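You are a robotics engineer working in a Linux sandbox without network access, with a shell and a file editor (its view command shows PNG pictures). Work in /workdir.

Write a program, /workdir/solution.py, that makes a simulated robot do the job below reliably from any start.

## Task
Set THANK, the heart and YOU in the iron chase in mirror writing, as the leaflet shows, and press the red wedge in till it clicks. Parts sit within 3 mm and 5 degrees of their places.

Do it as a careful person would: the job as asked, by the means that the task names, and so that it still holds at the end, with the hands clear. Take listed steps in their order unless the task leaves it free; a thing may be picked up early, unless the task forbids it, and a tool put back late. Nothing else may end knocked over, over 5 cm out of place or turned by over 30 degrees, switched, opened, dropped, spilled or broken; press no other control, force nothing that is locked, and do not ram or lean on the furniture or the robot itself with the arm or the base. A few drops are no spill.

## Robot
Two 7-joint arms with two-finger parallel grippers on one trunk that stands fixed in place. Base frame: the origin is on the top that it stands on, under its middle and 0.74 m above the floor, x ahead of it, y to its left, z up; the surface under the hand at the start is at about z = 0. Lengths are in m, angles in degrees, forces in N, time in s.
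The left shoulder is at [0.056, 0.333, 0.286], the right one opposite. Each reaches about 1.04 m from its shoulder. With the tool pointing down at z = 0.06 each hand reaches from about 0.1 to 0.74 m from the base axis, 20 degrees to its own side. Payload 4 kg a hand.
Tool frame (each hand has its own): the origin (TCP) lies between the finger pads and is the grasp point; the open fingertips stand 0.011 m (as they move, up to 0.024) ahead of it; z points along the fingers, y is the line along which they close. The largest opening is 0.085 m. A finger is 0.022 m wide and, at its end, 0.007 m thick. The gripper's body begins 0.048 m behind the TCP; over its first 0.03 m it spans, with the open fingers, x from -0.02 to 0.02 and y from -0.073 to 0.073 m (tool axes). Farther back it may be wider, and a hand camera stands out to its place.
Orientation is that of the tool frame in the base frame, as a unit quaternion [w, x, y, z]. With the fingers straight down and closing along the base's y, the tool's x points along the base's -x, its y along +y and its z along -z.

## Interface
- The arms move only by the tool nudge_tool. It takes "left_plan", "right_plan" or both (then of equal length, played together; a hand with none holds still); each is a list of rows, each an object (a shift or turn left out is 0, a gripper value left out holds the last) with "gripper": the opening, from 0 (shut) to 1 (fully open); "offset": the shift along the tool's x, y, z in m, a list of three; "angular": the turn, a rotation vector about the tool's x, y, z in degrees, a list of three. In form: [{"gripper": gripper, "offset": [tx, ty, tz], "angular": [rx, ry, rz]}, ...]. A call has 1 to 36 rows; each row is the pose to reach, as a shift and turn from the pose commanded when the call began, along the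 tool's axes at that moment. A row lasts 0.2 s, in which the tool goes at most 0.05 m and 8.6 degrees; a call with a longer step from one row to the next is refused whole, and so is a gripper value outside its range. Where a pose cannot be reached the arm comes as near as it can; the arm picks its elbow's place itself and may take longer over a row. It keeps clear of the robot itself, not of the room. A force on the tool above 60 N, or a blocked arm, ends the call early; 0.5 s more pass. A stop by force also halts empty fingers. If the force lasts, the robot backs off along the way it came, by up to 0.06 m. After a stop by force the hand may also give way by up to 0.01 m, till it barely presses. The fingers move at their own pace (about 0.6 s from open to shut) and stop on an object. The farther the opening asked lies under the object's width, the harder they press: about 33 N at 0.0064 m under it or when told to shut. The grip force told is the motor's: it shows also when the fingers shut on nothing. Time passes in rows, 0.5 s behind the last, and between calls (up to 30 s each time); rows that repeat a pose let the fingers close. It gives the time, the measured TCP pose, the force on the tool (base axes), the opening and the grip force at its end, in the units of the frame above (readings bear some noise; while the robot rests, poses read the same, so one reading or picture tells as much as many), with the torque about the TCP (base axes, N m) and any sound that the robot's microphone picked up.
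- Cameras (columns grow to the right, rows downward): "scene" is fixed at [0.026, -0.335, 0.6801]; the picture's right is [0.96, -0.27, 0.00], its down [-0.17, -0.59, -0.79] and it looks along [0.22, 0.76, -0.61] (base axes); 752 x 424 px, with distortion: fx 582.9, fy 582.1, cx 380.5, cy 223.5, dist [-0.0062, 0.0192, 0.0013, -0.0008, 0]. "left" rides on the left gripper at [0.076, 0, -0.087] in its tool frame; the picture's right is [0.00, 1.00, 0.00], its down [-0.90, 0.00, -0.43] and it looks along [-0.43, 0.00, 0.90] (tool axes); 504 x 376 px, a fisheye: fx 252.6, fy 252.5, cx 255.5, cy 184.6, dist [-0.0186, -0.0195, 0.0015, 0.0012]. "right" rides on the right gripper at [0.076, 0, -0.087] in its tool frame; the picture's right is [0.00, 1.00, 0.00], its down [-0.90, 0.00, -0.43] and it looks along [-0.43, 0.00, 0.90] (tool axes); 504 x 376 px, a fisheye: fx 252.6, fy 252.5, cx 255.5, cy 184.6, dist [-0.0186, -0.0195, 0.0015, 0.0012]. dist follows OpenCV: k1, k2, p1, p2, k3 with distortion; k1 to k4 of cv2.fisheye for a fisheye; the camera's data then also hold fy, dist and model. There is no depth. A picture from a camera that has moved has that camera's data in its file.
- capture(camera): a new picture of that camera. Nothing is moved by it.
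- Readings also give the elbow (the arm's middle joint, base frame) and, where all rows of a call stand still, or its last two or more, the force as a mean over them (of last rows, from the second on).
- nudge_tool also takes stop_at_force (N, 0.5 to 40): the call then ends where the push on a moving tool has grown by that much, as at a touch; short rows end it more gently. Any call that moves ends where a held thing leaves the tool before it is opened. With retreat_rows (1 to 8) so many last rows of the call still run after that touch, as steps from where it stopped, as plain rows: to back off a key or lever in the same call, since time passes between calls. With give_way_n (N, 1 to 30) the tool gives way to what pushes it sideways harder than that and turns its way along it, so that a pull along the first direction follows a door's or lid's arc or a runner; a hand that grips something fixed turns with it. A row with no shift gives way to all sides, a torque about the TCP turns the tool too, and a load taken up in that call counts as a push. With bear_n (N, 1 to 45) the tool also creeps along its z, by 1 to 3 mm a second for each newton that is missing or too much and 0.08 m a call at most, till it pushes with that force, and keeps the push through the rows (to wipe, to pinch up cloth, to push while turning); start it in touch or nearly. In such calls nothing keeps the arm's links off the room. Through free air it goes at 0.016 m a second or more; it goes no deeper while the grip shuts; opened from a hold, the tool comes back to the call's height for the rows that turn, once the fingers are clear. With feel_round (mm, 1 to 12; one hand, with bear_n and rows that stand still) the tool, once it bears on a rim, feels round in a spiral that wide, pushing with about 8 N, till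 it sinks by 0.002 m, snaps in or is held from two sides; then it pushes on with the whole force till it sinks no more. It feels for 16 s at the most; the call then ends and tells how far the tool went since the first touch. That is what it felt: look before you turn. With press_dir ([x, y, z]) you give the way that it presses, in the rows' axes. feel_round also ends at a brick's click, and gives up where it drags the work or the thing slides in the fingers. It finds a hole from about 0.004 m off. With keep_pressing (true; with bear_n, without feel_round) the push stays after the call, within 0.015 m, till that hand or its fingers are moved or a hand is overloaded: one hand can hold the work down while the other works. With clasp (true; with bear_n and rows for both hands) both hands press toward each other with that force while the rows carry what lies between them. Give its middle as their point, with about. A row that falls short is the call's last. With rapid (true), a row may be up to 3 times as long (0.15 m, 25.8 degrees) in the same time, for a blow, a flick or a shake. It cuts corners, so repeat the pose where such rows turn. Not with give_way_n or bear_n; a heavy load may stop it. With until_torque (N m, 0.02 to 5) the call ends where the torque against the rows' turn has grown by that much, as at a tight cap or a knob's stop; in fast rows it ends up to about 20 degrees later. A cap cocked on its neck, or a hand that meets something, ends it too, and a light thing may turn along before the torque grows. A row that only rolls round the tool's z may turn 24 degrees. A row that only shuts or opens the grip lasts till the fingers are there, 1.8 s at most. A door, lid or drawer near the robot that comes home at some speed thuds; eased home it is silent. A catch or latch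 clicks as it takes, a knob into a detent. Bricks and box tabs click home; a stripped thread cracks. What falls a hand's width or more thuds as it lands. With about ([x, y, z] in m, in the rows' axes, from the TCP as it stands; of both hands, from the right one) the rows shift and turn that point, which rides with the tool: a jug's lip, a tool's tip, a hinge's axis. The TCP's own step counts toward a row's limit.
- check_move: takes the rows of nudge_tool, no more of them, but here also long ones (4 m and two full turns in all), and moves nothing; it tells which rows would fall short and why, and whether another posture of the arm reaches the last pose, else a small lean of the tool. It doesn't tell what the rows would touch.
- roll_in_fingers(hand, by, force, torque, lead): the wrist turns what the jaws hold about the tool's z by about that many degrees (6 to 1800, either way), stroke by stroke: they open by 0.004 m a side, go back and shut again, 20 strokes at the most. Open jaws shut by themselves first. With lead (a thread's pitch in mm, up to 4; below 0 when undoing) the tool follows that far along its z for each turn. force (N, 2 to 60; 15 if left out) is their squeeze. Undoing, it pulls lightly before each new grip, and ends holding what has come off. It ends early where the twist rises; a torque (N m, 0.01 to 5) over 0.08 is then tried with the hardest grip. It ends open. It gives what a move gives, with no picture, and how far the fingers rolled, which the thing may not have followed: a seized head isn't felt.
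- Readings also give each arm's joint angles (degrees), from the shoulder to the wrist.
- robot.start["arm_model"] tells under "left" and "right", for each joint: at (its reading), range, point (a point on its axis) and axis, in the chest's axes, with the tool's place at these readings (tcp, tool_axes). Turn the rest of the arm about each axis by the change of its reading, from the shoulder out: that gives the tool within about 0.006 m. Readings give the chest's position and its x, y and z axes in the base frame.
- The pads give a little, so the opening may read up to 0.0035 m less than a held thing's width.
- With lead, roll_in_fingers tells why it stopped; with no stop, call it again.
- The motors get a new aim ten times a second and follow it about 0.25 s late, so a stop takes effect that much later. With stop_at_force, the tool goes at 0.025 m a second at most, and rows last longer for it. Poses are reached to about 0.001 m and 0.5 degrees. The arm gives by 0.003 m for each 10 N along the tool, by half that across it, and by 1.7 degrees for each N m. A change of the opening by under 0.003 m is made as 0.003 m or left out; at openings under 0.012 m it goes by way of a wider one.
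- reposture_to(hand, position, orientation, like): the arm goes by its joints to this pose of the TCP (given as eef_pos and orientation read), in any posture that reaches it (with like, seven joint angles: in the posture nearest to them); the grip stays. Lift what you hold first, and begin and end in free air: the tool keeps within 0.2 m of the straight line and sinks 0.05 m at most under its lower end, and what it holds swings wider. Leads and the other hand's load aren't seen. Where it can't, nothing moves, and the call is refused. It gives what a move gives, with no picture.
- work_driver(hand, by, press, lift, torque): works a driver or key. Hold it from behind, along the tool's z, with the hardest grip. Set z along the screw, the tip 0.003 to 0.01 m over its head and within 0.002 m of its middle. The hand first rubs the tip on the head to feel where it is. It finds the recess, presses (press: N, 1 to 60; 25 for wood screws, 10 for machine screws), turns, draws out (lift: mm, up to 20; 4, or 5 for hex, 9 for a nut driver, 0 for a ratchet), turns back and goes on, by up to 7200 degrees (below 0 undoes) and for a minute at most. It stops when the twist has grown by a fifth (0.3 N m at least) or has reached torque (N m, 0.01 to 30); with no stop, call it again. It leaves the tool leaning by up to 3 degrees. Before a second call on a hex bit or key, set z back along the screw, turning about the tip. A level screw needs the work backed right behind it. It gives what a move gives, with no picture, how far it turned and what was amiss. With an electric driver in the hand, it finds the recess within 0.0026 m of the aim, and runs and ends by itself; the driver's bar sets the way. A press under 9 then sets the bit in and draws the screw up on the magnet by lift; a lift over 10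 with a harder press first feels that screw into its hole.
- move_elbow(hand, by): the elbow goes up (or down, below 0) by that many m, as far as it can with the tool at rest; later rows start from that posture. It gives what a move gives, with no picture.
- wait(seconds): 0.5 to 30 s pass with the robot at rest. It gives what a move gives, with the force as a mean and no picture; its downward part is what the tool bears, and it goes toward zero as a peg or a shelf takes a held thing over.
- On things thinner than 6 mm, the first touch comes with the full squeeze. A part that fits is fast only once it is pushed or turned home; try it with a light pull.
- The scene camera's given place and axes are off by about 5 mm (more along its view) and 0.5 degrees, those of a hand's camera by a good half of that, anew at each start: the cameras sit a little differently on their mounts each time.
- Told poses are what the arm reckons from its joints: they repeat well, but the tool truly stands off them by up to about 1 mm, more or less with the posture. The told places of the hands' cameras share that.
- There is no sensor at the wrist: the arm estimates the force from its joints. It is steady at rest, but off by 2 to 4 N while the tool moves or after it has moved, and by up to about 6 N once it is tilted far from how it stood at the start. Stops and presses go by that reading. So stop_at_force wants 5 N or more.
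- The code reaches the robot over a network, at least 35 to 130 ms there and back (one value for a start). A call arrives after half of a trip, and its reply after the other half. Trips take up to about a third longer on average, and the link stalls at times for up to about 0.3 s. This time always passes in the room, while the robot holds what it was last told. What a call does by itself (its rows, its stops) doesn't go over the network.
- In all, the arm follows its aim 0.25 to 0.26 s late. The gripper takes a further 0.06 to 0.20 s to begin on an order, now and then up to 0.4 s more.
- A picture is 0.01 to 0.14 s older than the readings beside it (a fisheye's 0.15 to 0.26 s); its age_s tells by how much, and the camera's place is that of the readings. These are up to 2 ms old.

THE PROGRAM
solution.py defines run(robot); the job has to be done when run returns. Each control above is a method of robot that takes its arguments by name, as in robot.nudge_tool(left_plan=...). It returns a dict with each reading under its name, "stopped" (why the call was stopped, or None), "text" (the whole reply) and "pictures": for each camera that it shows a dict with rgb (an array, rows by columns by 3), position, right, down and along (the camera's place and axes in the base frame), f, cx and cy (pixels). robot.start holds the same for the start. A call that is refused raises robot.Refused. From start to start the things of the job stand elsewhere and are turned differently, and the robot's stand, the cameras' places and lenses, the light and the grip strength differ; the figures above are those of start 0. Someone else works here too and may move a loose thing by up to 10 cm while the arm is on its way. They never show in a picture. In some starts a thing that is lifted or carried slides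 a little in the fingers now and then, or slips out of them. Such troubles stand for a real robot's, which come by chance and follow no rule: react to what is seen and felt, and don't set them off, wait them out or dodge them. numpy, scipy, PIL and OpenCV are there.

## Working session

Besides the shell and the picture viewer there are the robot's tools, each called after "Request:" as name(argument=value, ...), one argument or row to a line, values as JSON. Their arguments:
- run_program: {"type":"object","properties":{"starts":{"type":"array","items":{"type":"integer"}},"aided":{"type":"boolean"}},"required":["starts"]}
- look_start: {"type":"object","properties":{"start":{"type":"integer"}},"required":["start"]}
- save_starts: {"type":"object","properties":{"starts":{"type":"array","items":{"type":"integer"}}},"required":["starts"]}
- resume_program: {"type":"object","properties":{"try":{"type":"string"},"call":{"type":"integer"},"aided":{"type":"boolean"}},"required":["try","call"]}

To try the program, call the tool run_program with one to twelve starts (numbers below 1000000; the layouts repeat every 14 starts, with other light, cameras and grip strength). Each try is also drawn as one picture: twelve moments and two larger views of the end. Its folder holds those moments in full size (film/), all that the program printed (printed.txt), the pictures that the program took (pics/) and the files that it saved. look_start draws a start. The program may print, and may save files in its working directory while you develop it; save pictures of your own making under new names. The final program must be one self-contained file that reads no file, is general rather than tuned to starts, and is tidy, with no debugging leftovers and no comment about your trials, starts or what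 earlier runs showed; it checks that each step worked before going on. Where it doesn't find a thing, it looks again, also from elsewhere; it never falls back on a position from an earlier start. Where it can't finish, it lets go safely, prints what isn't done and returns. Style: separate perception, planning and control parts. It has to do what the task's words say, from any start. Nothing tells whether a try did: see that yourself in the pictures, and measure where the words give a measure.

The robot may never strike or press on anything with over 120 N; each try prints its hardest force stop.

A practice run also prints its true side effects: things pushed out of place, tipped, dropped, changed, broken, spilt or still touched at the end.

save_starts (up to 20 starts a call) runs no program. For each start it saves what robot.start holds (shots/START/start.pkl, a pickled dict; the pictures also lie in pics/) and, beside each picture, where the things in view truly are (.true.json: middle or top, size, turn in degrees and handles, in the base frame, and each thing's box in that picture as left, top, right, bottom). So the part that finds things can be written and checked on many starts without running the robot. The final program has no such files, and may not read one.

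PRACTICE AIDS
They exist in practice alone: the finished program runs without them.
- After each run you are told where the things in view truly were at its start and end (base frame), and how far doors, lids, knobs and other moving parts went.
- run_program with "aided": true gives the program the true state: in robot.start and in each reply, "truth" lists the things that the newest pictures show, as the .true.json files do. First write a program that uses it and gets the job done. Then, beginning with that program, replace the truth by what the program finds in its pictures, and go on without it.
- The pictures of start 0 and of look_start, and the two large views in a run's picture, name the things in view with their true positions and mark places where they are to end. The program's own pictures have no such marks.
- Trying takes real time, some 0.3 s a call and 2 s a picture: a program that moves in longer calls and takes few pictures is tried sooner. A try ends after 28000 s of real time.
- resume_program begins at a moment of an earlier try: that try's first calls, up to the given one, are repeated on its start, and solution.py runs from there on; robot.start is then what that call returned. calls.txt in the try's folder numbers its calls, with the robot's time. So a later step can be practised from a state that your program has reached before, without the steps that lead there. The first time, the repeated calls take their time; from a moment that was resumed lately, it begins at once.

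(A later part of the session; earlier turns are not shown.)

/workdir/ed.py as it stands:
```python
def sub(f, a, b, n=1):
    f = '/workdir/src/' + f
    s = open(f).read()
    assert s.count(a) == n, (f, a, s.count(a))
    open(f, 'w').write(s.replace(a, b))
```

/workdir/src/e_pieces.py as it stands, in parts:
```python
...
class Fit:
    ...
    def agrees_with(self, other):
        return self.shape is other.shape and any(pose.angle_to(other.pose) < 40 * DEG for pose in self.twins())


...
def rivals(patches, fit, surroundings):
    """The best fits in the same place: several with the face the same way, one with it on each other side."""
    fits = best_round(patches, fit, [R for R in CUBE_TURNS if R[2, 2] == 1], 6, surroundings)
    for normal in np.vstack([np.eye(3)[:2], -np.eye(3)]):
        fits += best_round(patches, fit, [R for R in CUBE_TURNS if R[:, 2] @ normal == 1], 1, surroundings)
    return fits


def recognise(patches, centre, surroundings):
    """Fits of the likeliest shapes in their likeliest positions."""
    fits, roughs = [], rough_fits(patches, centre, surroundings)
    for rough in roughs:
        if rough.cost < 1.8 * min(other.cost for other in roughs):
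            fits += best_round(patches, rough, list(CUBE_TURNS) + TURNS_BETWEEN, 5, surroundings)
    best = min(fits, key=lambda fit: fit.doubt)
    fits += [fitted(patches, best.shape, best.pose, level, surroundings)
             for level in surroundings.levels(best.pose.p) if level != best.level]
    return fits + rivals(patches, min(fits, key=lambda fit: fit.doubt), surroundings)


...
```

```bash
cd /workdir; cat src/f_scene.py; cat src/m_job.py
```

```text
# ======================================================================================================
# Perception: keeping track of where everything is
# ======================================================================================================

CLEAR_LEAD = 1.35  # by this factor a fit has to beat every other reading of a piece
POOR_FIT = 0.4  # a fit that leaves this share of a patch unexplained is no piece
NEAR_BOARD = 0.12


@dataclass(eq=False)
class Piece:
    fit: Fit
    views: list  # the pictures since it last moved
    read: bool = False  # whether its kind and its way up are known
    guesses: list = field(default_factory=list)  # the fits that those pictures don't rule out
    looks: list = field(default_factory=list)  # the directions from which a closer look has been tried
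    moves: int = 0  # how often it has been put down
    slides: int = 0  # how often it has slid in the fingers
    misses: int = 0  # how often in a row it couldn't be taken up
    failures: list = field(default_factory=list)  # tool poses at which it couldn't be taken up or put down

    @property
    def name(self):
        return self.fit.shape.name

    @property
    def upright(self):
        return self.fit.pose.R[2, 2] > 0.7

    @property
    def spare(self):
        return self.read and self.name not in LINE

    @property
    def given_up(self):
        return self.moves > 9 or self.misses > 9

    @property
    def facing_known(self):
        return all(fit.pose.R[:, 2] @ self.fit.pose.R[:, 2] > 0.7 for fit in self.guesses)

    def keep(self, view):
        """Adds a view, and drops all but the nearest few."""
        self.views = sorted(self.views + [view], key=lambda view: np.linalg.norm(view.pose.p - self.fit.pose.p))[:6]

    def doubt(self, views):
        """Has the piece read anew, starting from these views."""
        self.views, self.looks, self.read = list(views), [], False


class Scene:
    def __init__(self, board, leaflet):
        self.board, self.leaflet, self.chase = board, leaflet, board
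        self.surveyed = False  # till a survey has found them, chase and pieces may be anywhere on the board
        self.pieces, self.last_seen = [], {}
        self.margin = NEAR_BOARD  # how far beyond the board pieces are looked for

    def start_over(self, board, leaflet, chase, views):
        """Takes in a survey. Of what was known before, only the pieces that stand in the chase are kept."""
        self.board, self.leaflet, self.surveyed = board, leaflet, True
        self.pieces = self.in_chase()
        self.move_chase(chase)
        for piece in self.pieces:
            piece.views = list(views)
        self.add_pieces(views)

    def in_chase(self):
        return [piece for piece in self.pieces if piece.fit.level == CHASE_FLOOR]

    def move_chase(self, chase):
        for piece in self.in_chase():
            piece.fit = replace(piece.fit, pose=chase * self.chase.inverse() * piece.fit.pose)
        self.chase = chase

    def others(self, piece):
        return [other for other in self.pieces if other is not piece]

    def surroundings(self, piece=None):
        return Surroundings(self.board, self.chase, self.leaflet, [other.fit.box for other in self.others(piece)])

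    def named(self, name):
        return next((piece for piece in self.pieces if piece.read and piece.name == name), None)

    def slot(self, name):
        """Where a piece belongs: the type is set close from the start of the line, the wedge fills the rest."""
        before = sum(2 * SHAPES[other].half[0] + 0.1 * MM for other in LINE[:LINE.index(name)])
        half = SHAPES[name].half
        x = CHANNEL_HALF[0] - before - half[0]
        if name == LINE[-1]:
            x = (x + half[0] - CHANNEL_HALF[0]) / 2
        return self.chase * Pose((x, 0, CHASE_FLOOR + half[2]))

    def is_set(self, piece):
        if piece is None or piece.name not in LINE or piece.fit.level != CHASE_FLOOR:
            return False
        slot = self.slot(piece.name)
        return np.linalg.norm(piece.fit.pose.p - slot.p) < 3 * MM and any(
            pose.angle_to(slot) < 7 * DEG for pose in piece.fit.twins())

    def blends_in(self, piece):
        """Whether this is the wedge in its slot, which only touch can check: the chase is marked red there."""
        return piece.name == LINE[-1] and piece.read and self.is_set(piece)

    def still_to_set(self):
        return [name for name in LINE if not self.is_set(self.named(name))]

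    def remove(self, piece):
        self.pieces.remove(piece)
        if piece.read:
            self.last_seen[piece.name] = piece.fit.pose.p

    def add_pieces(self, views):
        surroundings = self.surroundings()
        spots = piece_spots(views, surroundings, self.margin)
        if len(views) == 1:  # one view tells only the line on which a piece is
            spots = [surroundings.first_rest(spot, unit(spot - views[0].pose.p)) for spot in spots]
        new = [Piece(Fit(PLAIN_BLOCK, Pose(spot)), list(views)) for spot in spots]
        self.pieces += new
        for piece in new:
            self.identify(piece)

    def try_slot(self, name, view):
        """Adds the piece if the view shows it in its slot, where it doesn't stand out from what is next to it."""
        piece = Piece(Fit(SHAPES[name], self.slot(name), level=CHASE_FLOOR), [view])
        patches = patches_of([view], piece.fit.box.grown(3 * MM), self.surroundings())
        free = all(np.linalg.norm(other.fit.pose.p - piece.fit.pose.p) > 14 * MM for other in self.pieces)
        note("try_slot", name, patches and round(missed_share(patches, piece.fit), 2))  # dev
        if free and patches and missed_share(patches, piece.fit) < POOR_FIT:
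            self.pieces.append(piece)
            self.identify(piece)

    def identify(self, piece):
        """Fits the piece to all its views. What was thought so far stands unless something else fits clearly better."""
        old, surroundings, new = piece.fit, self.surroundings(piece), piece.fit.shape is PLAIN_BLOCK
        patches = patches_of(piece.views, old.box.grown(5 * MM if new else 3 * MM), surroundings)
        if not patches or self.blends_in(piece):
            return self.remove(piece) if new else None
        taken = {other.name for other in self.others(piece) if other.read}

        def doubt(fit):
            return fit.doubt * (1.25 if fit.shape.name in taken else 1)

        kept = [] if new else [fitted(patches, old.shape, old.pose, old.level, surroundings)]
        fits = rivals(patches, kept[0], surroundings) if piece.read else recognise(patches, old.pose.p, surroundings)
        fits = sorted(kept + list(filter(surroundings.allows, fits)), key=doubt)
        if not fits:
            return self.remove(piece)
        stands = kept and doubt(kept[0]) < (1.3 if piece.read else 1.1) * doubt(fits[0])
        piece.fit = best = kept[0] if stands else fits[0]
        note("identify", piece, fits, patches, self, old)  # dev
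        if missed_share(patches, best) > POOR_FIT or np.linalg.norm(best.pose.p - old.pose.p) > 30 * MM:
            return self.remove(piece)
        piece.guesses = [fit for fit in fits if doubt(fit) < CLEAR_LEAD * doubt(best)]
        face_seen = not best.shape.face.size or any(
            patch.distance < 0.3 and patch.frame.R[:, 2] @ best.pose.R[:, 2] < -0.5 for patch in patches)
        piece.read = bool(piece.read and stands) or face_seen and all(best.agrees_with(fit) for fit in piece.guesses)
        for other in self.others(piece):
            other.read = other.read and not (piece.read and other.name == piece.name)
            if best.box.distance(other.fit.pose.p) < 4 * MM and not self.is_set(other):
                self.remove(other)

    def take_in(self, view, looked_at=None):
        """Forgets the loose pieces that the view shows to be gone, measures the one looked at and adds new ones.
        Tells whether the one looked at is as it was thought to be."""
        for piece in [piece for piece in self.pieces if piece is looked_at or not self.is_set(piece)]:
            for patch in patches_of([view], piece.fit.box.grown(3 * MM), self.surroundings(piece)):
                if patch.lacks(piece.fit) and missed_share([patch], piece.fit) > POOR_FIT:
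                    note("gone", piece, patch, self)  # dev
                    self.remove(piece)
                else:
                    piece.keep(view)
        same = looked_at in self.pieces and self.measure(looked_at, view)
        self.add_pieces([view])
        return same and looked_at in self.pieces

    def measure(self, piece, view):
        """Fits a piece to a close view. Tells whether that has left its kind and its place much the same."""
        old, surroundings = piece.fit, self.surroundings(piece)
        close = patches_of([view], old.box.grown(3 * MM), surroundings)
        if not close or self.blends_in(piece):
            note("unseen", piece)  # dev
            return True
        glimpse = refine(close, old.shape, refine(close, old.shape, old.pose, FLAT, blur=2.0).pose, FLAT)
        note("confirm", piece, glimpse, close)  # dev
        if piece.read and (not near(glimpse.pose, old.pose, 5 * MM, 10 * DEG) or missed_share(close, glimpse) > 0.3):
            piece.doubt([view])
        self.identify(piece)
        if piece.read and piece.fit.level is not None:
            piece.fit = fitted(close, piece.fit.shape, piece.fit.pose, piece.fit.level, surroundings)
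        return piece.fit.shape is old.shape and near(piece.fit.pose, old.pose, 7 * MM, 12 * DEG)

    def chase_gone(self, view):
        """Whether the mat shows where one of the four sides of the chase's rim should be."""
        points, outward = CHASE_OUTER
        rim = self.chase.to_world(points - 4 * MM * outward)
        green = np.where(np.linalg.norm(rim - view.pose.p, axis=1) < 0.3, best_of([view], "green", rim), np.nan)
        sides = [green[outward @ way > 0.5] for way in np.unique(outward, axis=0)]
        return any((side > 0.7).sum() > 5 + 0.3 * np.isfinite(side).sum() for side in sides)

    def measure_chase(self, views):
        """Fits the chase anew; what stands in it is taken to have moved along. Tells whether its rim was found."""
        chase, share = fit_chase(views, self.chase, [piece.fit.box for piece in self.pieces], (5, 4, 3, 2), 2 * MM)
        note("chase", self.chase, chase, share)  # dev
        if share > 0.4:
            self.move_chase(chase)
        return share > 0.4

    def has_slid(self, view, tool, load):
        """Whether the view shows a held piece clearly off the place between the pads where it was grasped."""
        bare, held = copy.copy(view), load.box.moved(tool)
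        bare.load = []
        patch = Patch(bare, held.grown(6 * MM), self.surroundings())
        shifts = np.array([(x, 0, z) for x in np.arange(-6, 6.1, 1.5) for z in range(0, 13, 2)]) * MM @ tool.R.T
        costs = np.array([np.square(patch.errors(load.shape, held.pose.shifted(shift))).sum() for shift in shifts])
        seen = np.linalg.norm(np.cross(shifts, patch.frame.R[:, 2]), axis=1)
        note("hold", self, bare, tool, load, shifts, costs, seen)  # dev
        return costs[seen > 3.5 * MM].min() < 0.6 * costs[seen < 2 * MM].min()


# ======================================================================================================
# Control: handling the pieces
# ======================================================================================================

ENTRY_GAP = 2.5 * MM  # a letter goes down this far from its neighbour and is then slid up to it
ENTRY_TRIES = np.array([0, 1, -1, 2, -2, 3, -3]) * 0.7 * MM  # sideways, while it lands on the rim
CHANNEL_DEPTH = CHASE_RIM - CHASE_FLOOR
PRESS_STEP, MOST_PRESS = 1.3 * MM, 48.0
SIDEWAYS_GIVE = 0.15 * MM  # for each newton


class Upset(Exception):
    """Something went otherwise than planned; the job goes on from what is then seen."""


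class Stuck(Exception):
    """The job can't be finished."""


class Hands:
    """Both arms, of which one works while the other rests."""

    def __init__(self, robot):
        self.arms = {side: Arm(robot, side) for side in SIDES}
        self.arm, self.scene = self.arms["right"], None
        self.held, self.step = None, None  # the piece in the fingers, and the step with which it was taken up

    def way_to(self, end, *onward):
        """A way that is clear of the scene and that the robot can follow, together with any legs after it."""
        ways = clear_ways(self.arm.side, self.arm.aim, end, self.arm.parts, obstacles(self.scene))
        return next((way for way in ways if self.arm.can_follow(way, *onward)), None)

    def go(self, way, rest=3):
        arrived = self.arm.follow(way, rest=rest)
        self.check_hold()
        if not arrived:
            raise Upset("the arm was stopped on its way")

    def travel(self, pose):
        way = self.way_to(pose)
        if way:
            self.go(way)
        return bool(way)

    def rise(self):
        """Takes the hand straight up, clear of the pieces."""
        lowest = min(box.moved(self.arm.pose).corners()[:, 2].min() for box in self.arm.parts)
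        if lowest < CARRY_HEIGHT - 5 * MM:
            self.arm.follow([self.arm.aim.shifted(UP * (CARRY_HEIGHT - lowest))], step=15 * MM)

    def park(self):
        resting = from_heading(self.arm.side, *RESTING[self.arm.side])
        if not near(self.arm.aim, resting, 10 * MM, 5 * DEG) and not self.travel(resting):
            self.arm.follow([self.arm.aim.shifted(UP * 0.1)])
            self.travel(resting)

    def use(self, side):
        if side != self.arm.side:
            self.park()
            self.arm = self.arms[side]
        return self.arm

    def view_from(self, point, direction, distance, leeway, sides=SIDES):
        """A picture of the point from about that direction; None if no hand gets there."""
        sides = sorted((side for side in sides if side == self.arm.side or not self.held), key=self.arm.side.__ne__)
        for side, pose in viewpoints(point, direction, distance, leeway, obstacles(self.scene), sides)[:12]:
            self.use(side)
            if self.travel(pose):
                return self.arm.look()
        return None

    def take_in(self, view, looked_at=None):
        if self.scene.chase_gone(view):
            self.lose_chase()
        return self.scene.take_in(view, looked_at)

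    def look(self):
        view = self.arm.look()
        self.take_in(view)
        return view

    def confirm(self, piece):
        """Looks at the piece under the hand. Tells whether it is as it was thought to be."""
        return self.take_in(self.arm.look(), piece)

    def lose_chase(self):
        self.scene.surveyed = False
        raise Upset("the chase isn't where it was")

    def check_hold(self):
        if self.held and self.arm.width < self.arm.opening + 3 * MM:
            self.scene.last_seen[self.held.name] = np.r_[self.arm.pose.to_world(self.arm.load.pose.p)[:2], 20 * MM]
< truncated lines 314-412 >
...and self.scene.has_slid(view, self.arm.pose, self.arm.load)
        self.held.slides += int(slid)
        return slid

    def let_go(self):
        arm = self.arm
        self.held = arm.load = None
        arm.set_opening(self.step.grasp.width + FINGER_ROOM)
        away = backed_off(arm.aim)
        arm.follow([arm.aim.shifted((away.p - arm.aim.p) / 3)], step=8 * MM)
        arm.follow([away], rest=3)

    def touch_down(self, place):
        """Lowers the held piece till it touches the mat. One that has slid touches early; that is felt twice."""
        tool = self.tool_for(place.pose)
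        self.arm.settle_at(raised(tool, place.box))
        for force, early in ((6, 5 * MM), (10, 18 * MM)):
            self.arm.feel_to(tool.shifted(-UP * 2 * MM), force)
            self.check_hold()
            note("touch", self.arm, tool)  # dev
            if self.arm.pose.p[2] < tool.p[2] + early:
                return True
        return False

    def enter_channel(self, place):
        """Lowers the held piece to the chase's floor a little off its neighbour and slides it home."""
        arm, scene, name = self.arm, self.scene, self.held.name
        home, (along, across) = self.tool_for(place.pose), scene.chase.R.T[:2]
        gap = 0 if name == LINE[-1] else ENTRY_GAP
        for aside in arm.entry_aside + ENTRY_TRIES:
            entry = home.shifted(across * aside - along * gap)
            over_rim = entry.shifted(UP * (CHANNEL_DEPTH + 2.5 * MM))
            arm.settle_at(Pose((*entry.p[:2], max(arm.pose.p[2], over_rim.p[2])), entry.R))
            if arm.pose.p[2] < over_rim.p[2] + MM or arm.feel_to(over_rim) < 2 * MM:
                arm.settle_at(over_rim)
                note("over rim", arm, over_rim)  # dev
                arm.feel_to(entry, 6)
            self.check_hold()
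            note("entry", arm, entry, aside, gap)  # dev
            if 3 * MM < arm.pose.p[2] - entry.p[2] < 8 * MM:
                arm.feel_to(entry, 12)
                self.check_hold()
            height = arm.pose.p[2] - entry.p[2]
            if height < 6.5 * MM:
                arm.entry_aside = np.clip((arm.entry_aside + aside) / 2, -MM, MM)
                if gap:
                    arm.follow([arm.aim.shifted(along * ((home.p - arm.pose.p) @ along))], step=1.5 * MM, rest=1)
                    note("slid", arm, home)  # dev
                return True
            if gap and height > CHANNEL_DEPTH + 6 * MM:
                gap += 2.5 * MM
            arm.follow([arm.aim.shifted(UP * 3.5 * MM)], rest=2)
            if self.slid(arm.look()):
                break
        return False

    def press(self, wedge):
        """Presses the wedge down with shut fingertips, harder by steps, till it clicks."""
        for side, tool in pressing_poses(self.scene, wedge)[:12]:
            arm = self.use(side)
            arm.set_opening(0)
            above = tool.shifted(UP * 25 * MM)
            way = self.way_to(above, [tool])
            if way:
                break
        else:
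            raise Stuck("the wedge can't be reached to press it")
        self.go(way)
        self.look()
        arm.settle_at(above)
        unloaded = arm.force
        for force in (7, 10):
            if arm.pose.p[2] > tool.p[2] + 3 * MM:
                arm.feel_to(tool, force)
        note("on wedge", arm, tool)  # dev
        touching = arm.aim
        if arm.pose.p[2] < tool.p[2] + 9 * MM:
            self.bear_down(tool, unloaded)
        arm.follow([touching, touching.shifted(UP * 70 * MM)], step=12 * MM, rest=2)

    def bear_down(self, seated, unloaded):
        """Pushes down harder by steps till it clicks. Under load the arm would creep sideways, off the wedge,
        so each step also takes back how far the fingertips have slid and how hard they strain sideways."""
        arm, tips = self.arm, (0, 0, tip_advance(0))
        for _ in range(60):
            load, off = arm.force - unloaded, arm.pose.to_world(tips) - seated.to_world(tips)
            note("pressed", arm, seated, *(load))  # dev
            if self.clicked or load[2] > MOST_PRESS or off[2] < -3 * MM or np.linalg.norm(off[:2]) > 6 * MM:
                return
            creep = (off - SIDEWAYS_GIVE * load) * (1, 1, 0)
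            if not arm.follow([arm.aim.shifted(-UP * PRESS_STEP - 0.8 * creep)], rest=1):
                return

    @property
    def clicked(self):
        return any(word in arm.heard for arm in self.arms.values() for word in ("snap", "click"))

    def withdraw(self):
        """Leaves the hands empty and clear of the work; what is still held is lowered till it rests."""
        arm = self.arm
        if self.held:
            arm.feel_to(arm.pose.shifted(-UP * arm.load.box.moved(arm.pose).corners()[:, 2].min()))
            self.let_go()
        self.rise()
        if self.scene:
            self.park()


# ======================================================================================================
# Control: the job
# ======================================================================================================

MOST_ACTIONS = 150


class Job:
    def __init__(self, robot):
        self.robot, self.hands = robot, Hands(robot)
        self.overviews = []
        self.surveys = self.searches = self.presses = 0
        self.stations = []  # those not yet visited in the present search
        self.proofread = False

    @property
    def scene(self):
        return self.hands.scene

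    def do(self):
        for _ in range(MOST_ACTIONS):
            try:
                if self.next_action():
                    return
            except Upset as upset:
                print(f"Going on after a mishap: {upset}.")
                self.hands.rise()
        raise Stuck("it took too many tries")

    def next_action(self):
        """Does the next thing that the scene calls for. Tells whether the job is done."""
        scene, hands = self.scene, self.hands
        if scene is None:
            self.find_workplace()
        elif not scene.surveyed:
            self.survey()
        elif hands.held:
            hands.deliver(Routes(scene, hands.held, [hands.step.grasp]).stages_for(hands.step))
        elif hands.clicked:
            self.inspect_line()
            if scene.still_to_set():
                raise Stuck("the locked line doesn't look right")
            return True
        elif scene.still_to_set():
            self.work_on(scene.still_to_set()[0])
        else:
            self.lock()
        return False

    def work_on(self, name):
        scene, last = self.scene, name == LINE[-1]
        piece, unread = scene.named(name), [piece for piece in scene.pieces if not piece.read]
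        note("action", self, name)  # dev
        self.proofread = self.proofread and last
        if last and not self.proofread:
            self.inspect_line()
            self.proofread = True
        elif piece:
            self.searches, self.stations, scene.margin = 0, [], NEAR_BOARD
            self.bring(piece)
        elif name in scene.last_seen:
            self.look_at(scene.last_seen.pop(name), direction_of(scene.board.yaw, 10 * DEG), 0.22, 50 * DEG)
        elif unread:
            self.read(sorted(reversed(unread), key=lambda piece: piece.name != name))
        else:
            self.search(name)

    def find_workplace(self):
        """Finds the board and the leaflet, in the first pictures or else in more from high up."""
        hands, views = self.hands, self.overviews
        views += [hands.arms[camera].view_of(picture) if camera in SIDES else View(picture)
                  for camera, picture in self.robot.start.get("pictures", {}).items()]
        board, more = find_board(views) if views else None, self.views_from_above()
        while board is None:
            views.append(next(more, None))
            if views[-1] is None:
                raise Stuck("the board wasn't found")
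            board = find_board(views)
        hands.scene = Scene(board, find_leaflet(views, board))
        for side in SIDES:
            hands.use(side)

    def views_from_above(self):
        yield View(self.robot.capture(camera="scene")["pictures"]["scene"])
        for side, bearings in (("left", (30, -20, 65)), ("right", (60, 30, -30, 5))):
            arm = self.hands.arms[side]
            for bearing in bearings:
                way = swing_between(side, arm.aim, from_heading(side, bearing * DEG, 0.33, 0.36, 0, 0, 0))
                if arm.can_follow(way) and arm.follow(way, rest=3):
                    yield arm.look()

    def survey(self):
        """Goes over the board with both cameras, checks them against the mat and finds the chase and the pieces."""
        hands, rough = self.hands, self.scene.board
        if self.surveys == 8:
            raise Stuck("the chase wasn't found")
        stations = survey_stations(rough, self.surveys)
        self.surveys += 1
        views = [view for side, share in (("left", stations[:2:-1]), ("right", stations[:6])) for station in share
                 if (view := hands.view_from(*station, 0.21, 50 * DEG, [side]))]
        board = views and (rough if hands.held else calibrate(views, rough, [arm.bias for arm in hands.arms.values()]))
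        chase = board and find_chase(views, board)
        if chase:
            chase, _ = fit_chase(views, chase, [], (5, 4, 3, 2), 5 * MM)
            self.scene.start_over(board, find_leaflet(self.overviews + views, board), chase, views)

    def look_at(self, point, direction, distance, leeway, piece=None):
        view = self.hands.view_from(point, direction, distance, leeway)
        if view:
            self.hands.take_in(view, piece)
        return view

    def read(self, pieces):
        """Looks closer at one of the unread pieces; when looks don't help, moves one whose face is hidden."""
        for piece in pieces:
            direction = next_look(piece)
            if direction is not None:
                piece.looks.append(direction)
                self.look_at(piece.fit.pose.p, direction, 0.155, 32 * DEG, piece)
                return
        for piece in pieces:
            if piece.upright and self.scene.named(piece.name) is None:
                piece.read = True
                return
        if not any(self.move(piece, may_set=False, may_turn_over=piece.facing_known or piece.moves > 0)
                   for piece in pieces if not piece.upright and not piece.given_up):
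            self.scene.remove(pieces[0])

    def search(self, name):
        """Looks at one more place for a missing piece."""
        scene = self.scene
        if not self.stations:
            if self.searches == 3:
                raise Stuck(f"{name} wasn't found")
            self.searches += 1
            scene.margin += 20 * MM
            self.stations = survey_stations(scene.board, self.searches)
        self.stations.sort(key=lambda station: np.linalg.norm(station[0] - self.hands.arm.pose.p))
        self.look_at(*self.stations.pop(0), 0.21 + 0.02 * self.searches, 50 * DEG)
        if not self.stations and scene.named(name) is None:
            view = self.look_at(scene.slot(name).p, direction_of(scene.chase.yaw, 40 * DEG), 0.17, 45 * DEG)
            if view:
                scene.try_slot(name, view)

    def bring(self, piece):
        """Moves a piece on towards its slot, after clearing away what lies there or keeps the fingers from it."""
        scene = self.scene
        if piece.given_up:
            raise Stuck(f"{piece.name} can't be {'taken up' if piece.misses else 'set'}")
        if self.clear_away(in_the_way(scene, piece)) or self.move(piece, may_set=piece.fit.level is not None):
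            return
        piece.misses += 1
        if piece.misses == 1 or not self.clear_away(crowding(scene, piece)):
            piece.doubt(piece.views[-1:])

    def clear_away(self, pieces):
        """Moves one of these pieces aside; spare letters stay where they are. Tells whether there was one to try."""
        unread = [piece for piece in pieces if piece.upright and not piece.read]
        if unread:
            self.read(unread)
            return True
        return any(self.move(piece, may_set=False) for piece in pieces if not piece.spare and not piece.given_up)

    def move(self, piece, may_set, may_turn_over=True):
        """Makes the next step of a piece's way. Tells whether there was one to try."""
        hands, routes = self.hands, Routes(self.scene, piece, tight_grasps(self.scene, piece), may_turn_over)
        step, way = hands.first_possible(piece, routes.steps(may_set))
        note("step", piece, step)  # dev
        if step is None:
            return False
        tool, slides = piece.fit.pose * step.grasp.tool, piece.slides
        if not hands.pick(piece, step, way):
            piece.failures += [tool] * (piece.misses > 0)
            piece.misses += 1
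        elif not hands.put(step.place):
            piece.failures += [step.place.pose * step.grasp.tool] * (piece.slides == slides)
            hands.deliver(routes.stages_for(step))
        return True

    def lock(self):
        """Presses the wedge in. When that has failed twice, takes it out so that it is read and set anew."""
        wedge = self.scene.named(LINE[-1])
        self.presses += 1
        if self.presses > 5:
            raise Stuck("the wedge doesn't click")
        if self.presses == 3 and self.move(wedge, may_set=False):
            wedge.doubt(wedge.views)
            self.proofread = False
        else:
            self.hands.press(wedge)
            if not self.hands.clicked:
                self.inspect_line()

    def inspect_line(self):
        """Reads and measures all that stands in the chase anew."""
        scene, direction = self.scene, direction_of(self.scene.chase.yaw + 150 * DEG, 10 * DEG)
        views = list(filter(None, (self.look_at(scene.chase.to_world((x * MM, 0, 30 * MM)), direction, 0.17, 45 * DEG)
                                   for x in (70, 0, -70))))
        if views:
            scene.measure_chase(views)
            for piece in scene.in_chase():
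                if piece in scene.pieces:
                    piece.views = list(views)
                    scene.identify(piece)
        note("line", scene)  # dev

    def undone(self):
        missing = self.scene.still_to_set() if self.scene else LINE
        return [f"{name} isn't set" for name in missing] + ["the wedge hasn't clicked"] * (not self.hands.clicked)


def run(robot):
    job = Job(robot)
    try:
        job.do()
        print("The line is set and the wedge has clicked in.")
    except Exception as trouble:  # whatever it was, the hand still has to let go
        import traceback; traceback.print_exc()  # dev
        print(f"Stopped: {trouble}. Not done: {', '.join(job.undone()) or 'the last check'}.")
    try:
        job.hands.withdraw()
    except (Upset, robot.Refused) as trouble:
        print(f"The hand didn't get back to its resting place: {trouble}.")
```

```bash
cd /workdir; cat bench.py; cat bsum.py; cat bench2.py; cat build.py; cat lint.py; cat memlog.sh; ls bench | head -80
```

```text
# bench.py tag [filter] : each view after a drop on its own, then all in order
from dv import *
from multiprocessing import Pool
LOG[0]='/dev/null'; cv2.setNumThreads(1)
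def load(f):
    B=pickle.load(open(f,'rb')); return B
def judge(B,sc,before):
    c=np.array(B['truth']['centre']); new=[p for p in sc.pieces if p not in before]
    lost=[n for p,(n,was) in before.items() if was and (p not in sc.pieces or not sc.is_set(p) or not p.read)]
    gone=[n for p,(n,was) in before.items() if not was and p not in sc.pieces]
    best=min(new,key=lambda p:np.linalg.norm(p.fit.pose.p-c),default=None); state='none'; d=0
    if best:
        d=np.linalg.norm(best.fit.pose.p-c)*1e3; tilt=math.acos(np.clip(best.fit.pose.R[2,2],-1,1))/DEG
        right=best.name==B['name'] and abs(tilt-B['truth']['tilt'])<12 and d<4
        state='READ' if right and best.read else 'right' if right else 'WRONGREAD' if best.read and d<30 else 'near' if d<5 else 'off' if d<30 else 'none'
    junk=[p for p in new if p is not best or state=='none']
    return dict(state=state,d=round(d,1),lost=lost,gone=gone,junk=[desc(p.fit) for p in junk],fit=desc(best.fit) if best else '')
def fresh(B):
    sc=ev_scene(B); return sc,{p:(p.name,sc.is_set(p)) for p in sc.pieces}
def case(f):
    B=load(f); V=[ev_view(v) for v in B["views"]][:int(os.environ.get("NV",14))]; out=[]; t=time.time(); c=np.array(B['truth']['centre'])
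    for v in V[:int(os.environ.get("N1",14))]:
        sc,before=fresh(B); sc.take_in(v); out.append(judge(B,sc,before))
    seq=[]; sc,before=fresh(B)
    for v in V[:int(os.environ.get("NS",7))]:
        at=min((p for p in sc.pieces if p not in before and np.linalg.norm(p.fit.pose.p-c)<30*MM),key=lambda p:np.linalg.norm(p.fit.pose.p-c),default=None)
        sc.take_in(v,at); seq.append(judge(B,sc,before))
    return f,out,seq,time.time()-t
if __name__=='__main__':
    F=sorted(f for f in glob.glob('bench/*.pkl') if len(sys.argv)<3 or any(k in f for k in sys.argv[2:]))
    R=[]; from collections import Counter
    with Pool(2) as pool:
        for f,out,seq,t in pool.imap(case,F):
            s=lambda o:{'READ':'R','right':'r','WRONGREAD':'W','near':'n','off':'o','none':'-'}[o['state']]+'!'*len(o['lost'])+'?'*len(o['gone'])+'j'*len(o['junk'])
            print(f[6:-4].ljust(14),' '.join(map(s,out)).ljust(44),'|',' '.join(map(s,seq)).ljust(26),f'{t:.0f}s',flush=True); R.append((f,out,seq))
    for k in (1,2):
        A=[o for r in R for o in r[k]]; print(dict(Counter(o['state'] for o in A)),'lost',sum(len(o['lost']) for o in A),'junk',sum(len(o['junk']) for o in A))
    pickle.dump(R,open(f'v/bench_{sys.argv[1]}.pkl','wb'))
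import pickle,sys; from collections import Counter
for tag in sys.argv[2:]:
    R=pickle.load(open(f'v/bench_{tag}.pkl','rb')); A=[o for r in R for o in r[1][:int(sys.argv[1])]]; c=Counter(o['state'] for o in A)
    print(tag.ljust(8),{k:c[k] for k in ('READ','right','near','off','none','WRONGREAD')},'lost',sum(len(o['lost']) for o in A),'junk',sum(len(o['junk']) for o in A))
# bench2.py tag : the survey of each layout, and single close views of it
from dv import *
from multiprocessing import Pool
from collections import Counter
LOG[0]='/dev/null'; cv2.setNumThreads(1)
def states(sc,T,only=None):
    out={}; used=set()
    for k,t in T.items():
        if k not in SHAPES: continue
        c=np.array(t['centre']); p=min(sc.pieces,key=lambda p:np.linalg.norm(p.fit.pose.p-c),default=None)
        d=np.linalg.norm(p.fit.pose.p-c)*1e3 if p else 99
        if d>20:
            if only is None or only(c): out[k]='-'
            continue
        used.add(p); tilt=math.acos(np.clip(p.fit.pose.R[2,2],-1,1))/DEG; dy=wrap(p.fit.pose.yaw-t['yaw']*DEG)/DEG
        if k in SAME_TURNED_ROUND: dy=(dy+90)%180-90
        right=p.name==k and abs(tilt-t['tilt'])<12 and d<4 and (t['tilt']>45 or abs(dy)<8)
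        out[k]='R' if right and p.read else 'r' if right else 'W' if p.read else 'n' if d<5 else 'o'
    return out,len([p for p in sc.pieces if p not in used])
def case(s):
    V,b,c,l=dataset(s); T=truth(s); SV=[v for v in V[3:] if v.tag[0]=='S']; t=time.time()
    sc=Scene(b,l); sc.start_over(b,l,c,SV); A=[states(sc,T)]; t=time.time()-t
    for v in SV[1::5]:
        sc=Scene(b,l); sc.start_over(b,l,c,[v]); A.append(states(sc,T,lambda c:False))
    return s,A,t
if __name__=='__main__':
    R=[]
    with Pool(2) as pool:
        for s,A,t in pool.imap(case,sorted(RUNS)):
            print(s,' | '.join(''.join(a.values())+'j'*j for a,j in A),f'{t:.0f}s',flush=True); R.append((s,A))
    for sl in (slice(0,1),slice(1,9)):
        print(dict(Counter(x for s,A in R for a,j in A[sl] for x in a.values())),'junk',sum(j for s,A in R for a,j in A[sl]))
    pickle.dump(R,open(f'v/bench2_{sys.argv[1]}.pkl','wb'))
import glob,sys,os,re
FILES=sorted(glob.glob('/workdir/src/*.py'))
def load(g):
    for f in FILES: exec(compile(open(f).read(),f,'exec'),g)
if __name__=='__main__':
    if 'dev' in sys.argv: text=''.join(open(f).read() for f in FILES)
    else: text=''.join(l for f in FILES if 'z_dev' not in f for l in open(f) if not l.rstrip().endswith('# dev'))
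    if 'stress' in sys.argv: text=text.replace('STRESS = 0','STRESS = 0.6')
    open('/workdir/solution.py','w').write(text); print(len(text.splitlines()),'lines')
import ast,sys,builtins,re
src=open(sys.argv[1] if len(sys.argv)>1 else 'solution.py').read(); t=ast.parse(src)
stored={n.id for n in ast.walk(t) if isinstance(n,ast.Name) and isinstance(n.ctx,ast.Store)}
stored|={n.name for n in ast.walk(t) if isinstance(n,(ast.FunctionDef,ast.ClassDef))}|{n.arg for n in ast.walk(t) if isinstance(n,ast.arg)}
stored|={(a.asname or a.name).split('.')[0] for n in ast.walk(t) if isinstance(n,(ast.Import,ast.ImportFrom)) for a in n.names}|{n.name for n in ast.walk(t) if isinstance(n,ast.ExceptHandler)}
loaded={n.id for n in ast.walk(t) if isinstance(n,ast.Name) and isinstance(n.ctx,ast.Load)}
attrs={n.attr for n in ast.walk(t) if isinstance(n,ast.Attribute) and isinstance(n.ctx,ast.Load)}
sattrs={n.attr for n in ast.walk(t) if isinstance(n,ast.Attribute) and isinstance(n.ctx,ast.Store)}
print('undefined',loaded-stored-set(dir(builtins)))
print('unused',sorted((stored|sattrs)-loaded-attrs-{None,'_','__init__','__mul__'}))
own={n.attr for n in ast.walk(t) if isinstance(n,ast.Attribute) and isinstance(n.value,(ast.Name,ast.Attribute)) and (getattr(n.value,'id',None) or n.value.attr) in('self','scene','hands','arm','piece','routes','job','step','place','view','fit')}
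print('unknown attrs',own-stored-sattrs)
print('long',[i+1 for i,l in enumerate(src.splitlines()) if len(l)>120])
#!/bin/bash
# samples the memory in use while a batch runs
while true; do echo "$(date +%T) avail $(free -m | awk '/Mem:/{print $7}') rss $(ps -eo rss,comm --sort=-rss | awk '/python/ && $1>40000{printf "%d ", $1/1024}')"; sleep 30; done
027_14_A.pkl
027_14_H.pkl
027_14_K.pkl
027_14_N.pkl
027_14_T.pkl
027_14_U.pkl
027_14_heart.pkl
027_17_H.pkl
027_17_T.pkl
027_20_A.pkl
027_20_H.pkl
027_20_K.pkl
027_20_N.pkl
027_20_U.pkl
027_20_Y.pkl
027_21_A.pkl
027_21_H.pkl
027_21_K.pkl
027_21_N.pkl
027_21_O.pkl
027_21_U.pkl
027_21_Y.pkl
027_21_wedge.pkl
027_23_H.pkl
027_23_K.pkl
027_23_N.pkl
027_23_O.pkl
027_23_T.pkl
027_23_Y.pkl
027_23_wedge.pkl
027_26_A.pkl
027_26_K.pkl
027_26_O.pkl
027_26_T.pkl
```

```bash
cd /workdir; export OMP_NUM_THREADS=1 OPENBLAS_NUM_THREADS=1; cp -r src src_v7; cat ed.py; python3 - <<'E'
from ed import sub
sub('e_pieces.py','''    return fits + rivals(patches, min(fits, key=lambda fit: fit.doubt), surroundings)
''','''    for _ in range(2):
        best = min(fits, key=lambda fit: fit.doubt)
        fits += rivals(patches, best, surroundings)
        if best.agrees_with(min(fits, key=lambda fit: fit.doubt)):
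            break
    return fits
''')
sub('f_scene.py','''        piece.read = bool(piece.read and stands) or face_seen and all(best.agrees_with(fit) for fit in piece.guesses)
''','''        certain = face_seen and all(best.agrees_with(fit) for fit in piece.guesses)
        piece.read = bool(piece.read and stands) or certain and (len(patches) > 1 or piece.name not in taken)
''')
E
time NV=4 NS=0 python3 bench.py v8; python3 bsum.py 4 base v7 v8
```

```text
def sub(f, a, b, n=1):
    f = '/workdir/src/' + f
    s = open(f).read()
    assert s.count(a) == n, (f, a, s.count(a))
    open(f, 'w').write(s.replace(a, b))
027_14_A       R r                                          |                            10s
027_14_H       o r r R                                      |                            14s
027_14_K       R W n                                        |                            18s
027_14_N       o r - R                                      |                            16s
027_14_T       R n n R                                      |                            22s
027_14_U       r r o n                                      |                            6s
027_14_heart   o n R r                                      |                            16s
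027_17_H       - - R n                                      |                            12s
027_17_T       r R r                                        |                            5s
027_20_A       o n o r                                      |                            15s
027_20_H       n r o n                                      |                            21s
027_20_K       n r n r                                      |                            6s
027_20_N       R R n                                        |                            12s
027_20_U       o o r n                                      |                            28s
027_20_Y       r r r r                                      |                            5s
027_21_A       r r r                                        |                            3s
027_21_H       n o R n                                      |                            9s
027_21_K       n n n                                        |                            11s
027_21_N       R R R n                                      |                            21s
027_21_O       n n - R                                      |                            16s
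027_21_U       n n n r                                      |                            7s
027_21_Y       R o                                          |                            8s
027_21_wedge   r r r r                                      |                            6s
027_23_H       R n R r                                      |                            25s
027_23_K       n n o r                                      |                            18s
027_23_N       R R o                                        |                            21s
027_23_O       r r o n                                      |                            12s
027_23_T       R R?j                                        |                            6s
027_23_Y       R o                                          |                            7s
027_23_wedge   r r r                                        |                            5s
027_26_A       W r                                          |                            13s
027_26_K       n r n n                                      |                            20s
027_26_O       R R R R                                      |                            10s
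027_26_T       r r                                          |                            11s
{'READ': 28, 'right': 37, 'off': 15, 'WRONGREAD': 2, 'near': 31, 'none': 4} lost 0 junk 1
{} lost 0 junk 0
base     {'READ': 14, 'right': 20, 'near': 32, 'off': 40, 'none': 8, 'WRONGREAD': 3} lost 2 junk 2
v7       {'READ': 24, 'right': 29, 'near': 39, 'off': 17, 'none': 4, 'WRONGREAD': 4} lost 1 junk 1
v8       {'READ': 28, 'right': 37, 'near': 31, 'off': 15, 'none': 4, 'WRONGREAD': 2} lost 0 junk 1
real	3m42.729s
user	7m6.141s
sys	0m0.912s
```

```bash
cd /workdir; export OMP_NUM_THREADS=1 OPENBLAS_NUM_THREADS=1; time N1=0 python3 bench.py v8s
```

```text
027_14_A                                                    | R R                        8s
027_14_H                                                    | o n n R R                  29s
027_14_K                                                    | R R R                      10s
027_14_N                                                    | o R R R R                  20s
027_14_T                                                    | R R R R R                  16s
027_14_U                                                    | r r r r r r r              25s
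027_14_heart                                                | o r r r                    40s
027_17_H                                                    | - - R R R R R              12s
027_17_T                                                    | r r r                      6s
027_20_A                                                    | o r r r r r                71s
027_20_H                                                    | n r r r n                  60s
027_20_K                                                    | n r r r                    13s
027_20_N                                                    | R R R                      11s
027_20_U                                                    | o n r r r r R              90s
027_20_Y                                                    | r r r r                    17s
027_21_A                                                    | r r r                      7s
027_21_H                                                    | n n r r r r                62s
027_21_K                                                    | n n n                      17s
027_21_N                                                    | R R R R                    15s
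027_21_O                                                    | n r R R R                  30s
027_21_U                                                    | n n n r r r                23s
027_21_Y                                                    | R R                        9s
027_21_wedge                                                | r r R R                    11s
027_23_H                                                    | R R R R R R R              26s
027_23_K                                                    | n r r r r r r              77s
027_23_N                                                    | R R R                      9s
027_23_O                                                    | r r r r r                  19s
027_23_T                                                    | R R?j                      5s
027_23_Y                                                    | R R                        8s
027_23_wedge                                                | r r r                      6s
027_26_A                                                    | W R                        11s
027_26_K                                                    | n n r r                    28s
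027_26_O                                                    | R R R R                    8s
027_26_T                                                    | r r                        12s
{} lost 0 junk 0
{'READ': 55, 'off': 5, 'near': 18, 'right': 63, 'none': 2, 'WRONGREAD': 1} lost 0 junk 1
real	6m50.208s
user	13m11.294s
sys	0m1.319s
```

```bash
cd /workdir; export OMP_NUM_THREADS=1 OPENBLAS_NUM_THREADS=1; time python3 bench2.py v8; cat holds.py; sed -n 85,200p src/m_job.py
```

```text
14 RRRRRRRRRrRR | RnRnR | nRoRnR 64s
15 RRnnRRnRRRRR | RRonR | nRnrRRW 63s
16 RRRRRRRrRRRR | RnrrRnR | rRRorno 46s
17 RrRRRRRRRRRR | roRrRR | rrnrR 37s
18 RnR-oRR-RRRr | RnRRrR 29s
19 RRRRRRRRnrRR | oRRRj | RRRRnR 40s
20 RRRRnRRRRrRR | RrR | rnnnrro 64s
21 RRrnRRnrRrRR | RorRrR | nrR 51s
22 RnRrrRRrRrRr | rnRR | rRRrn 51s
23 RnRrRRRRRrRR | RRRRrR | nRrRR 48s
24 RRRrRRrRnrRR | RRRnrR | rnRRo 57s
25 RRRrRRRRRRRR | RRonrR | orR 63s
26 RRrrRRRRRRRR | rrrRj | nRrRnR 46s
27 RRRRRRRRRRRR | rRRoR | nRnoR 54s
{'R': 132, 'r': 22, 'n': 11, '-': 2, 'o': 1} junk 0
{'R': 70, 'n': 27, 'o': 13, 'r': 32, 'W': 1} junk 2
# holds.py run:t,t,.. : crops of what is in the fingers
from peek import *
ims=[]
for spec in sys.argv[1:]:
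    run,ts=spec.split(':'); V=caps(run,0,1e9)
    for t in map(float,ts.split(',')):
        v=min(V,key=lambda v:abs(v.t-t)); im=np.uint8(255*(cv2.resize(v.rgb[150:290,186:326,::-1],None,fx=1.45,fy=1.45,interpolation=cv2.INTER_CUBIC)/255.)**0.7)
        cv2.putText(im,f"{run[-2:]} {v.t:.0f}",(2,12),0,0.45,(0,255,255),1); ims.append(im)
mont(ims,'v/t.png',6)
        """Looks at the piece under the hand. Tells whether it is as it was thought to be."""
        return self.take_in(self.arm.look(), piece)

    def lose_chase(self):
        self.scene.surveyed = False
        raise Upset("the chase isn't where it was")

    def check_hold(self):
        if self.held and self.arm.width < self.arm.opening + 3 * MM:
            self.scene.last_seen[self.held.name] = np.r_[self.arm.pose.to_world(self.arm.load.pose.p)[:2], 20 * MM]
            name, self.held, self.arm.load = self.held.name, None, None
            raise Upset(f"{name} slipped out of the fingers")

    def first_possible(self, piece, steps):
        """The first of the steps whose moves the robot can all make, and the way to its start."""
        unreachable = set()
        for step in itertools.islice((step for step in steps if (step.side, step.grasp) not in unreachable), 60):
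            arm = self.use(step.side)
            arm.set_opening(step.grasp.width + FINGER_ROOM)
            tool, down = piece.fit.pose * step.grasp.tool, step.place.pose * step.grasp.tool
            way = self.way_to(backed_off(tool), [tool])
            parts = laden_parts(step.grasp.width, Fit(piece.fit.shape, step.grasp.tool.inverse()))
            lifted = raised(tool, piece.fit.box)
            carries = clear_ways(step.side, lifted, raised(down, step.place.box), parts, obstacles(self.scene, piece))
            if not way:
                unreachable.add((step.side, step.grasp))
            elif any(arm.can_follow(way + [tool], [lifted, *carry, down]) for carry in itertools.islice(carries, 2)):
                return step, way
        return None, None

    def pick(self, piece, step, way):
        """Takes the piece up, unless a look from just above it shows it otherwise than thought. Tells if it's held."""
        arm, scene, grasp, was_set = self.arm, self.scene, step.grasp, self.scene.is_set(piece)
        self.go(way)
        if not self.confirm(piece) or scene.is_set(piece) != was_set:
            return False
        tool = piece.fit.pose * grasp.tool
        if clearance(*stacked([tool]), grasping_parts(grasp.width), obstacles(scene, piece))[0] < -1.5 * MM:
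            return False
        arm.settle_at(backed_off(tool))
        short = arm.feel_to(tool)
        if short > 2.5 * MM:
            short = arm.feel_to(tool, 10)
        if short < 2.5 * MM:
            arm.settle_at(tool)
            arm.set_opening(grasp.width - 10 * MM)
        note("picked", piece, arm, tool, short)  # dev
        if abs(arm.width - grasp.width) > (2.5 * MM if piece.read and grasp.sets else 7 * MM):
            arm.set_opening(grasp.width + FINGER_ROOM)
            arm.follow([backed_off(tool)], step=15 * MM, rest=3)
            print(f"The grasp of {piece.name} missed.")
            piece.doubt([])
            self.confirm(piece)
            return False
        arm.opening = min(arm.opening, arm.width - 7 * MM)
        scene.remove(piece)
        for each in self.arms.values():
            each.heard = ""
        self.held, self.step, arm.load = piece, step, Fit(piece.fit.shape, grasp.tool.inverse())
        self.go([tool.shifted(UP * 10 * MM), raised(tool, piece.fit.box)], rest=0)
        return True

    def tool_for(self, pose):
        """The tool pose that puts the held piece at this pose."""
        return pose * self.arm.load.pose.inverse()

    def deliver(self, places):
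        """Puts the held piece down at the first of the places where that works."""
        if not any(map(self.put, itertools.islice(filter(self.room_at, places), 25))):
            raise Stuck(f"there is nowhere to put {self.held.name} down")

    def put(self, place):
        return self.room_at(place) and self.travel(raised(self.tool_for(place.pose), place.box)) and self.lower(place)

    def room_at(self, place):
        tool, things = self.tool_for(place.pose), obstacles(self.scene)
        free = place.level == CHASE_FLOOR or all(
            other.fit.box.distance(place.pose.p) > 22 * MM for other in self.scene.pieces)
        return free and clearance(*stacked([tool]), grasping_parts(self.step.grasp.width), things)[0] > -1.2 * MM

    def lower(self, place):
        """From above the place, checks that it is free, sets the piece down there and lets go."""
        arm, scene, piece, in_chase = self.arm, self.scene, self.held, place.level == CHASE_FLOOR
        view, unsure = self.look(), False
        if in_chase:
            if self.slid(view):
                return False
            unsure = not scene.measure_chase([view])
            slots = Fit(place.shape, scene.slot(piece.name)).twins()
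            place = replace(place, pose=min(slots, key=place.pose.angle_to))
        if not self.room_at(place):
            return False
        if not (self.enter_channel(place) if in_chase else self.touch_down(place)):
            self.rise()
            self.check_hold()
            if unsure:
                self.lose_chase()
            return False
        piece.read = piece.read and piece.upright
        piece.fit = replace(place, pose=laid_flat(place.shape, arm.pose * arm.load.pose, place.level))
        piece.views, piece.looks, piece.misses, piece.moves = [], [], 0, piece.moves + 1
        scene.pieces.append(piece)
        self.let_go()
        self.confirm(piece)
        return True

    def slid(self, view):
        """Whether the held piece has slid in the fingers, and so has to be taken anew before it is set."""
        slid = self.held.slides < 4 and self.scene.has_slid(view, self.arm.pose, self.arm.load)
        self.held.slides += int(slid)
        return slid

    def let_go(self):
        arm = self.arm
        self.held = arm.load = None
        arm.set_opening(self.step.grasp.width + FINGER_ROOM)
real	8m3.832s
user	15m15.540s
sys	0m0.797s
```

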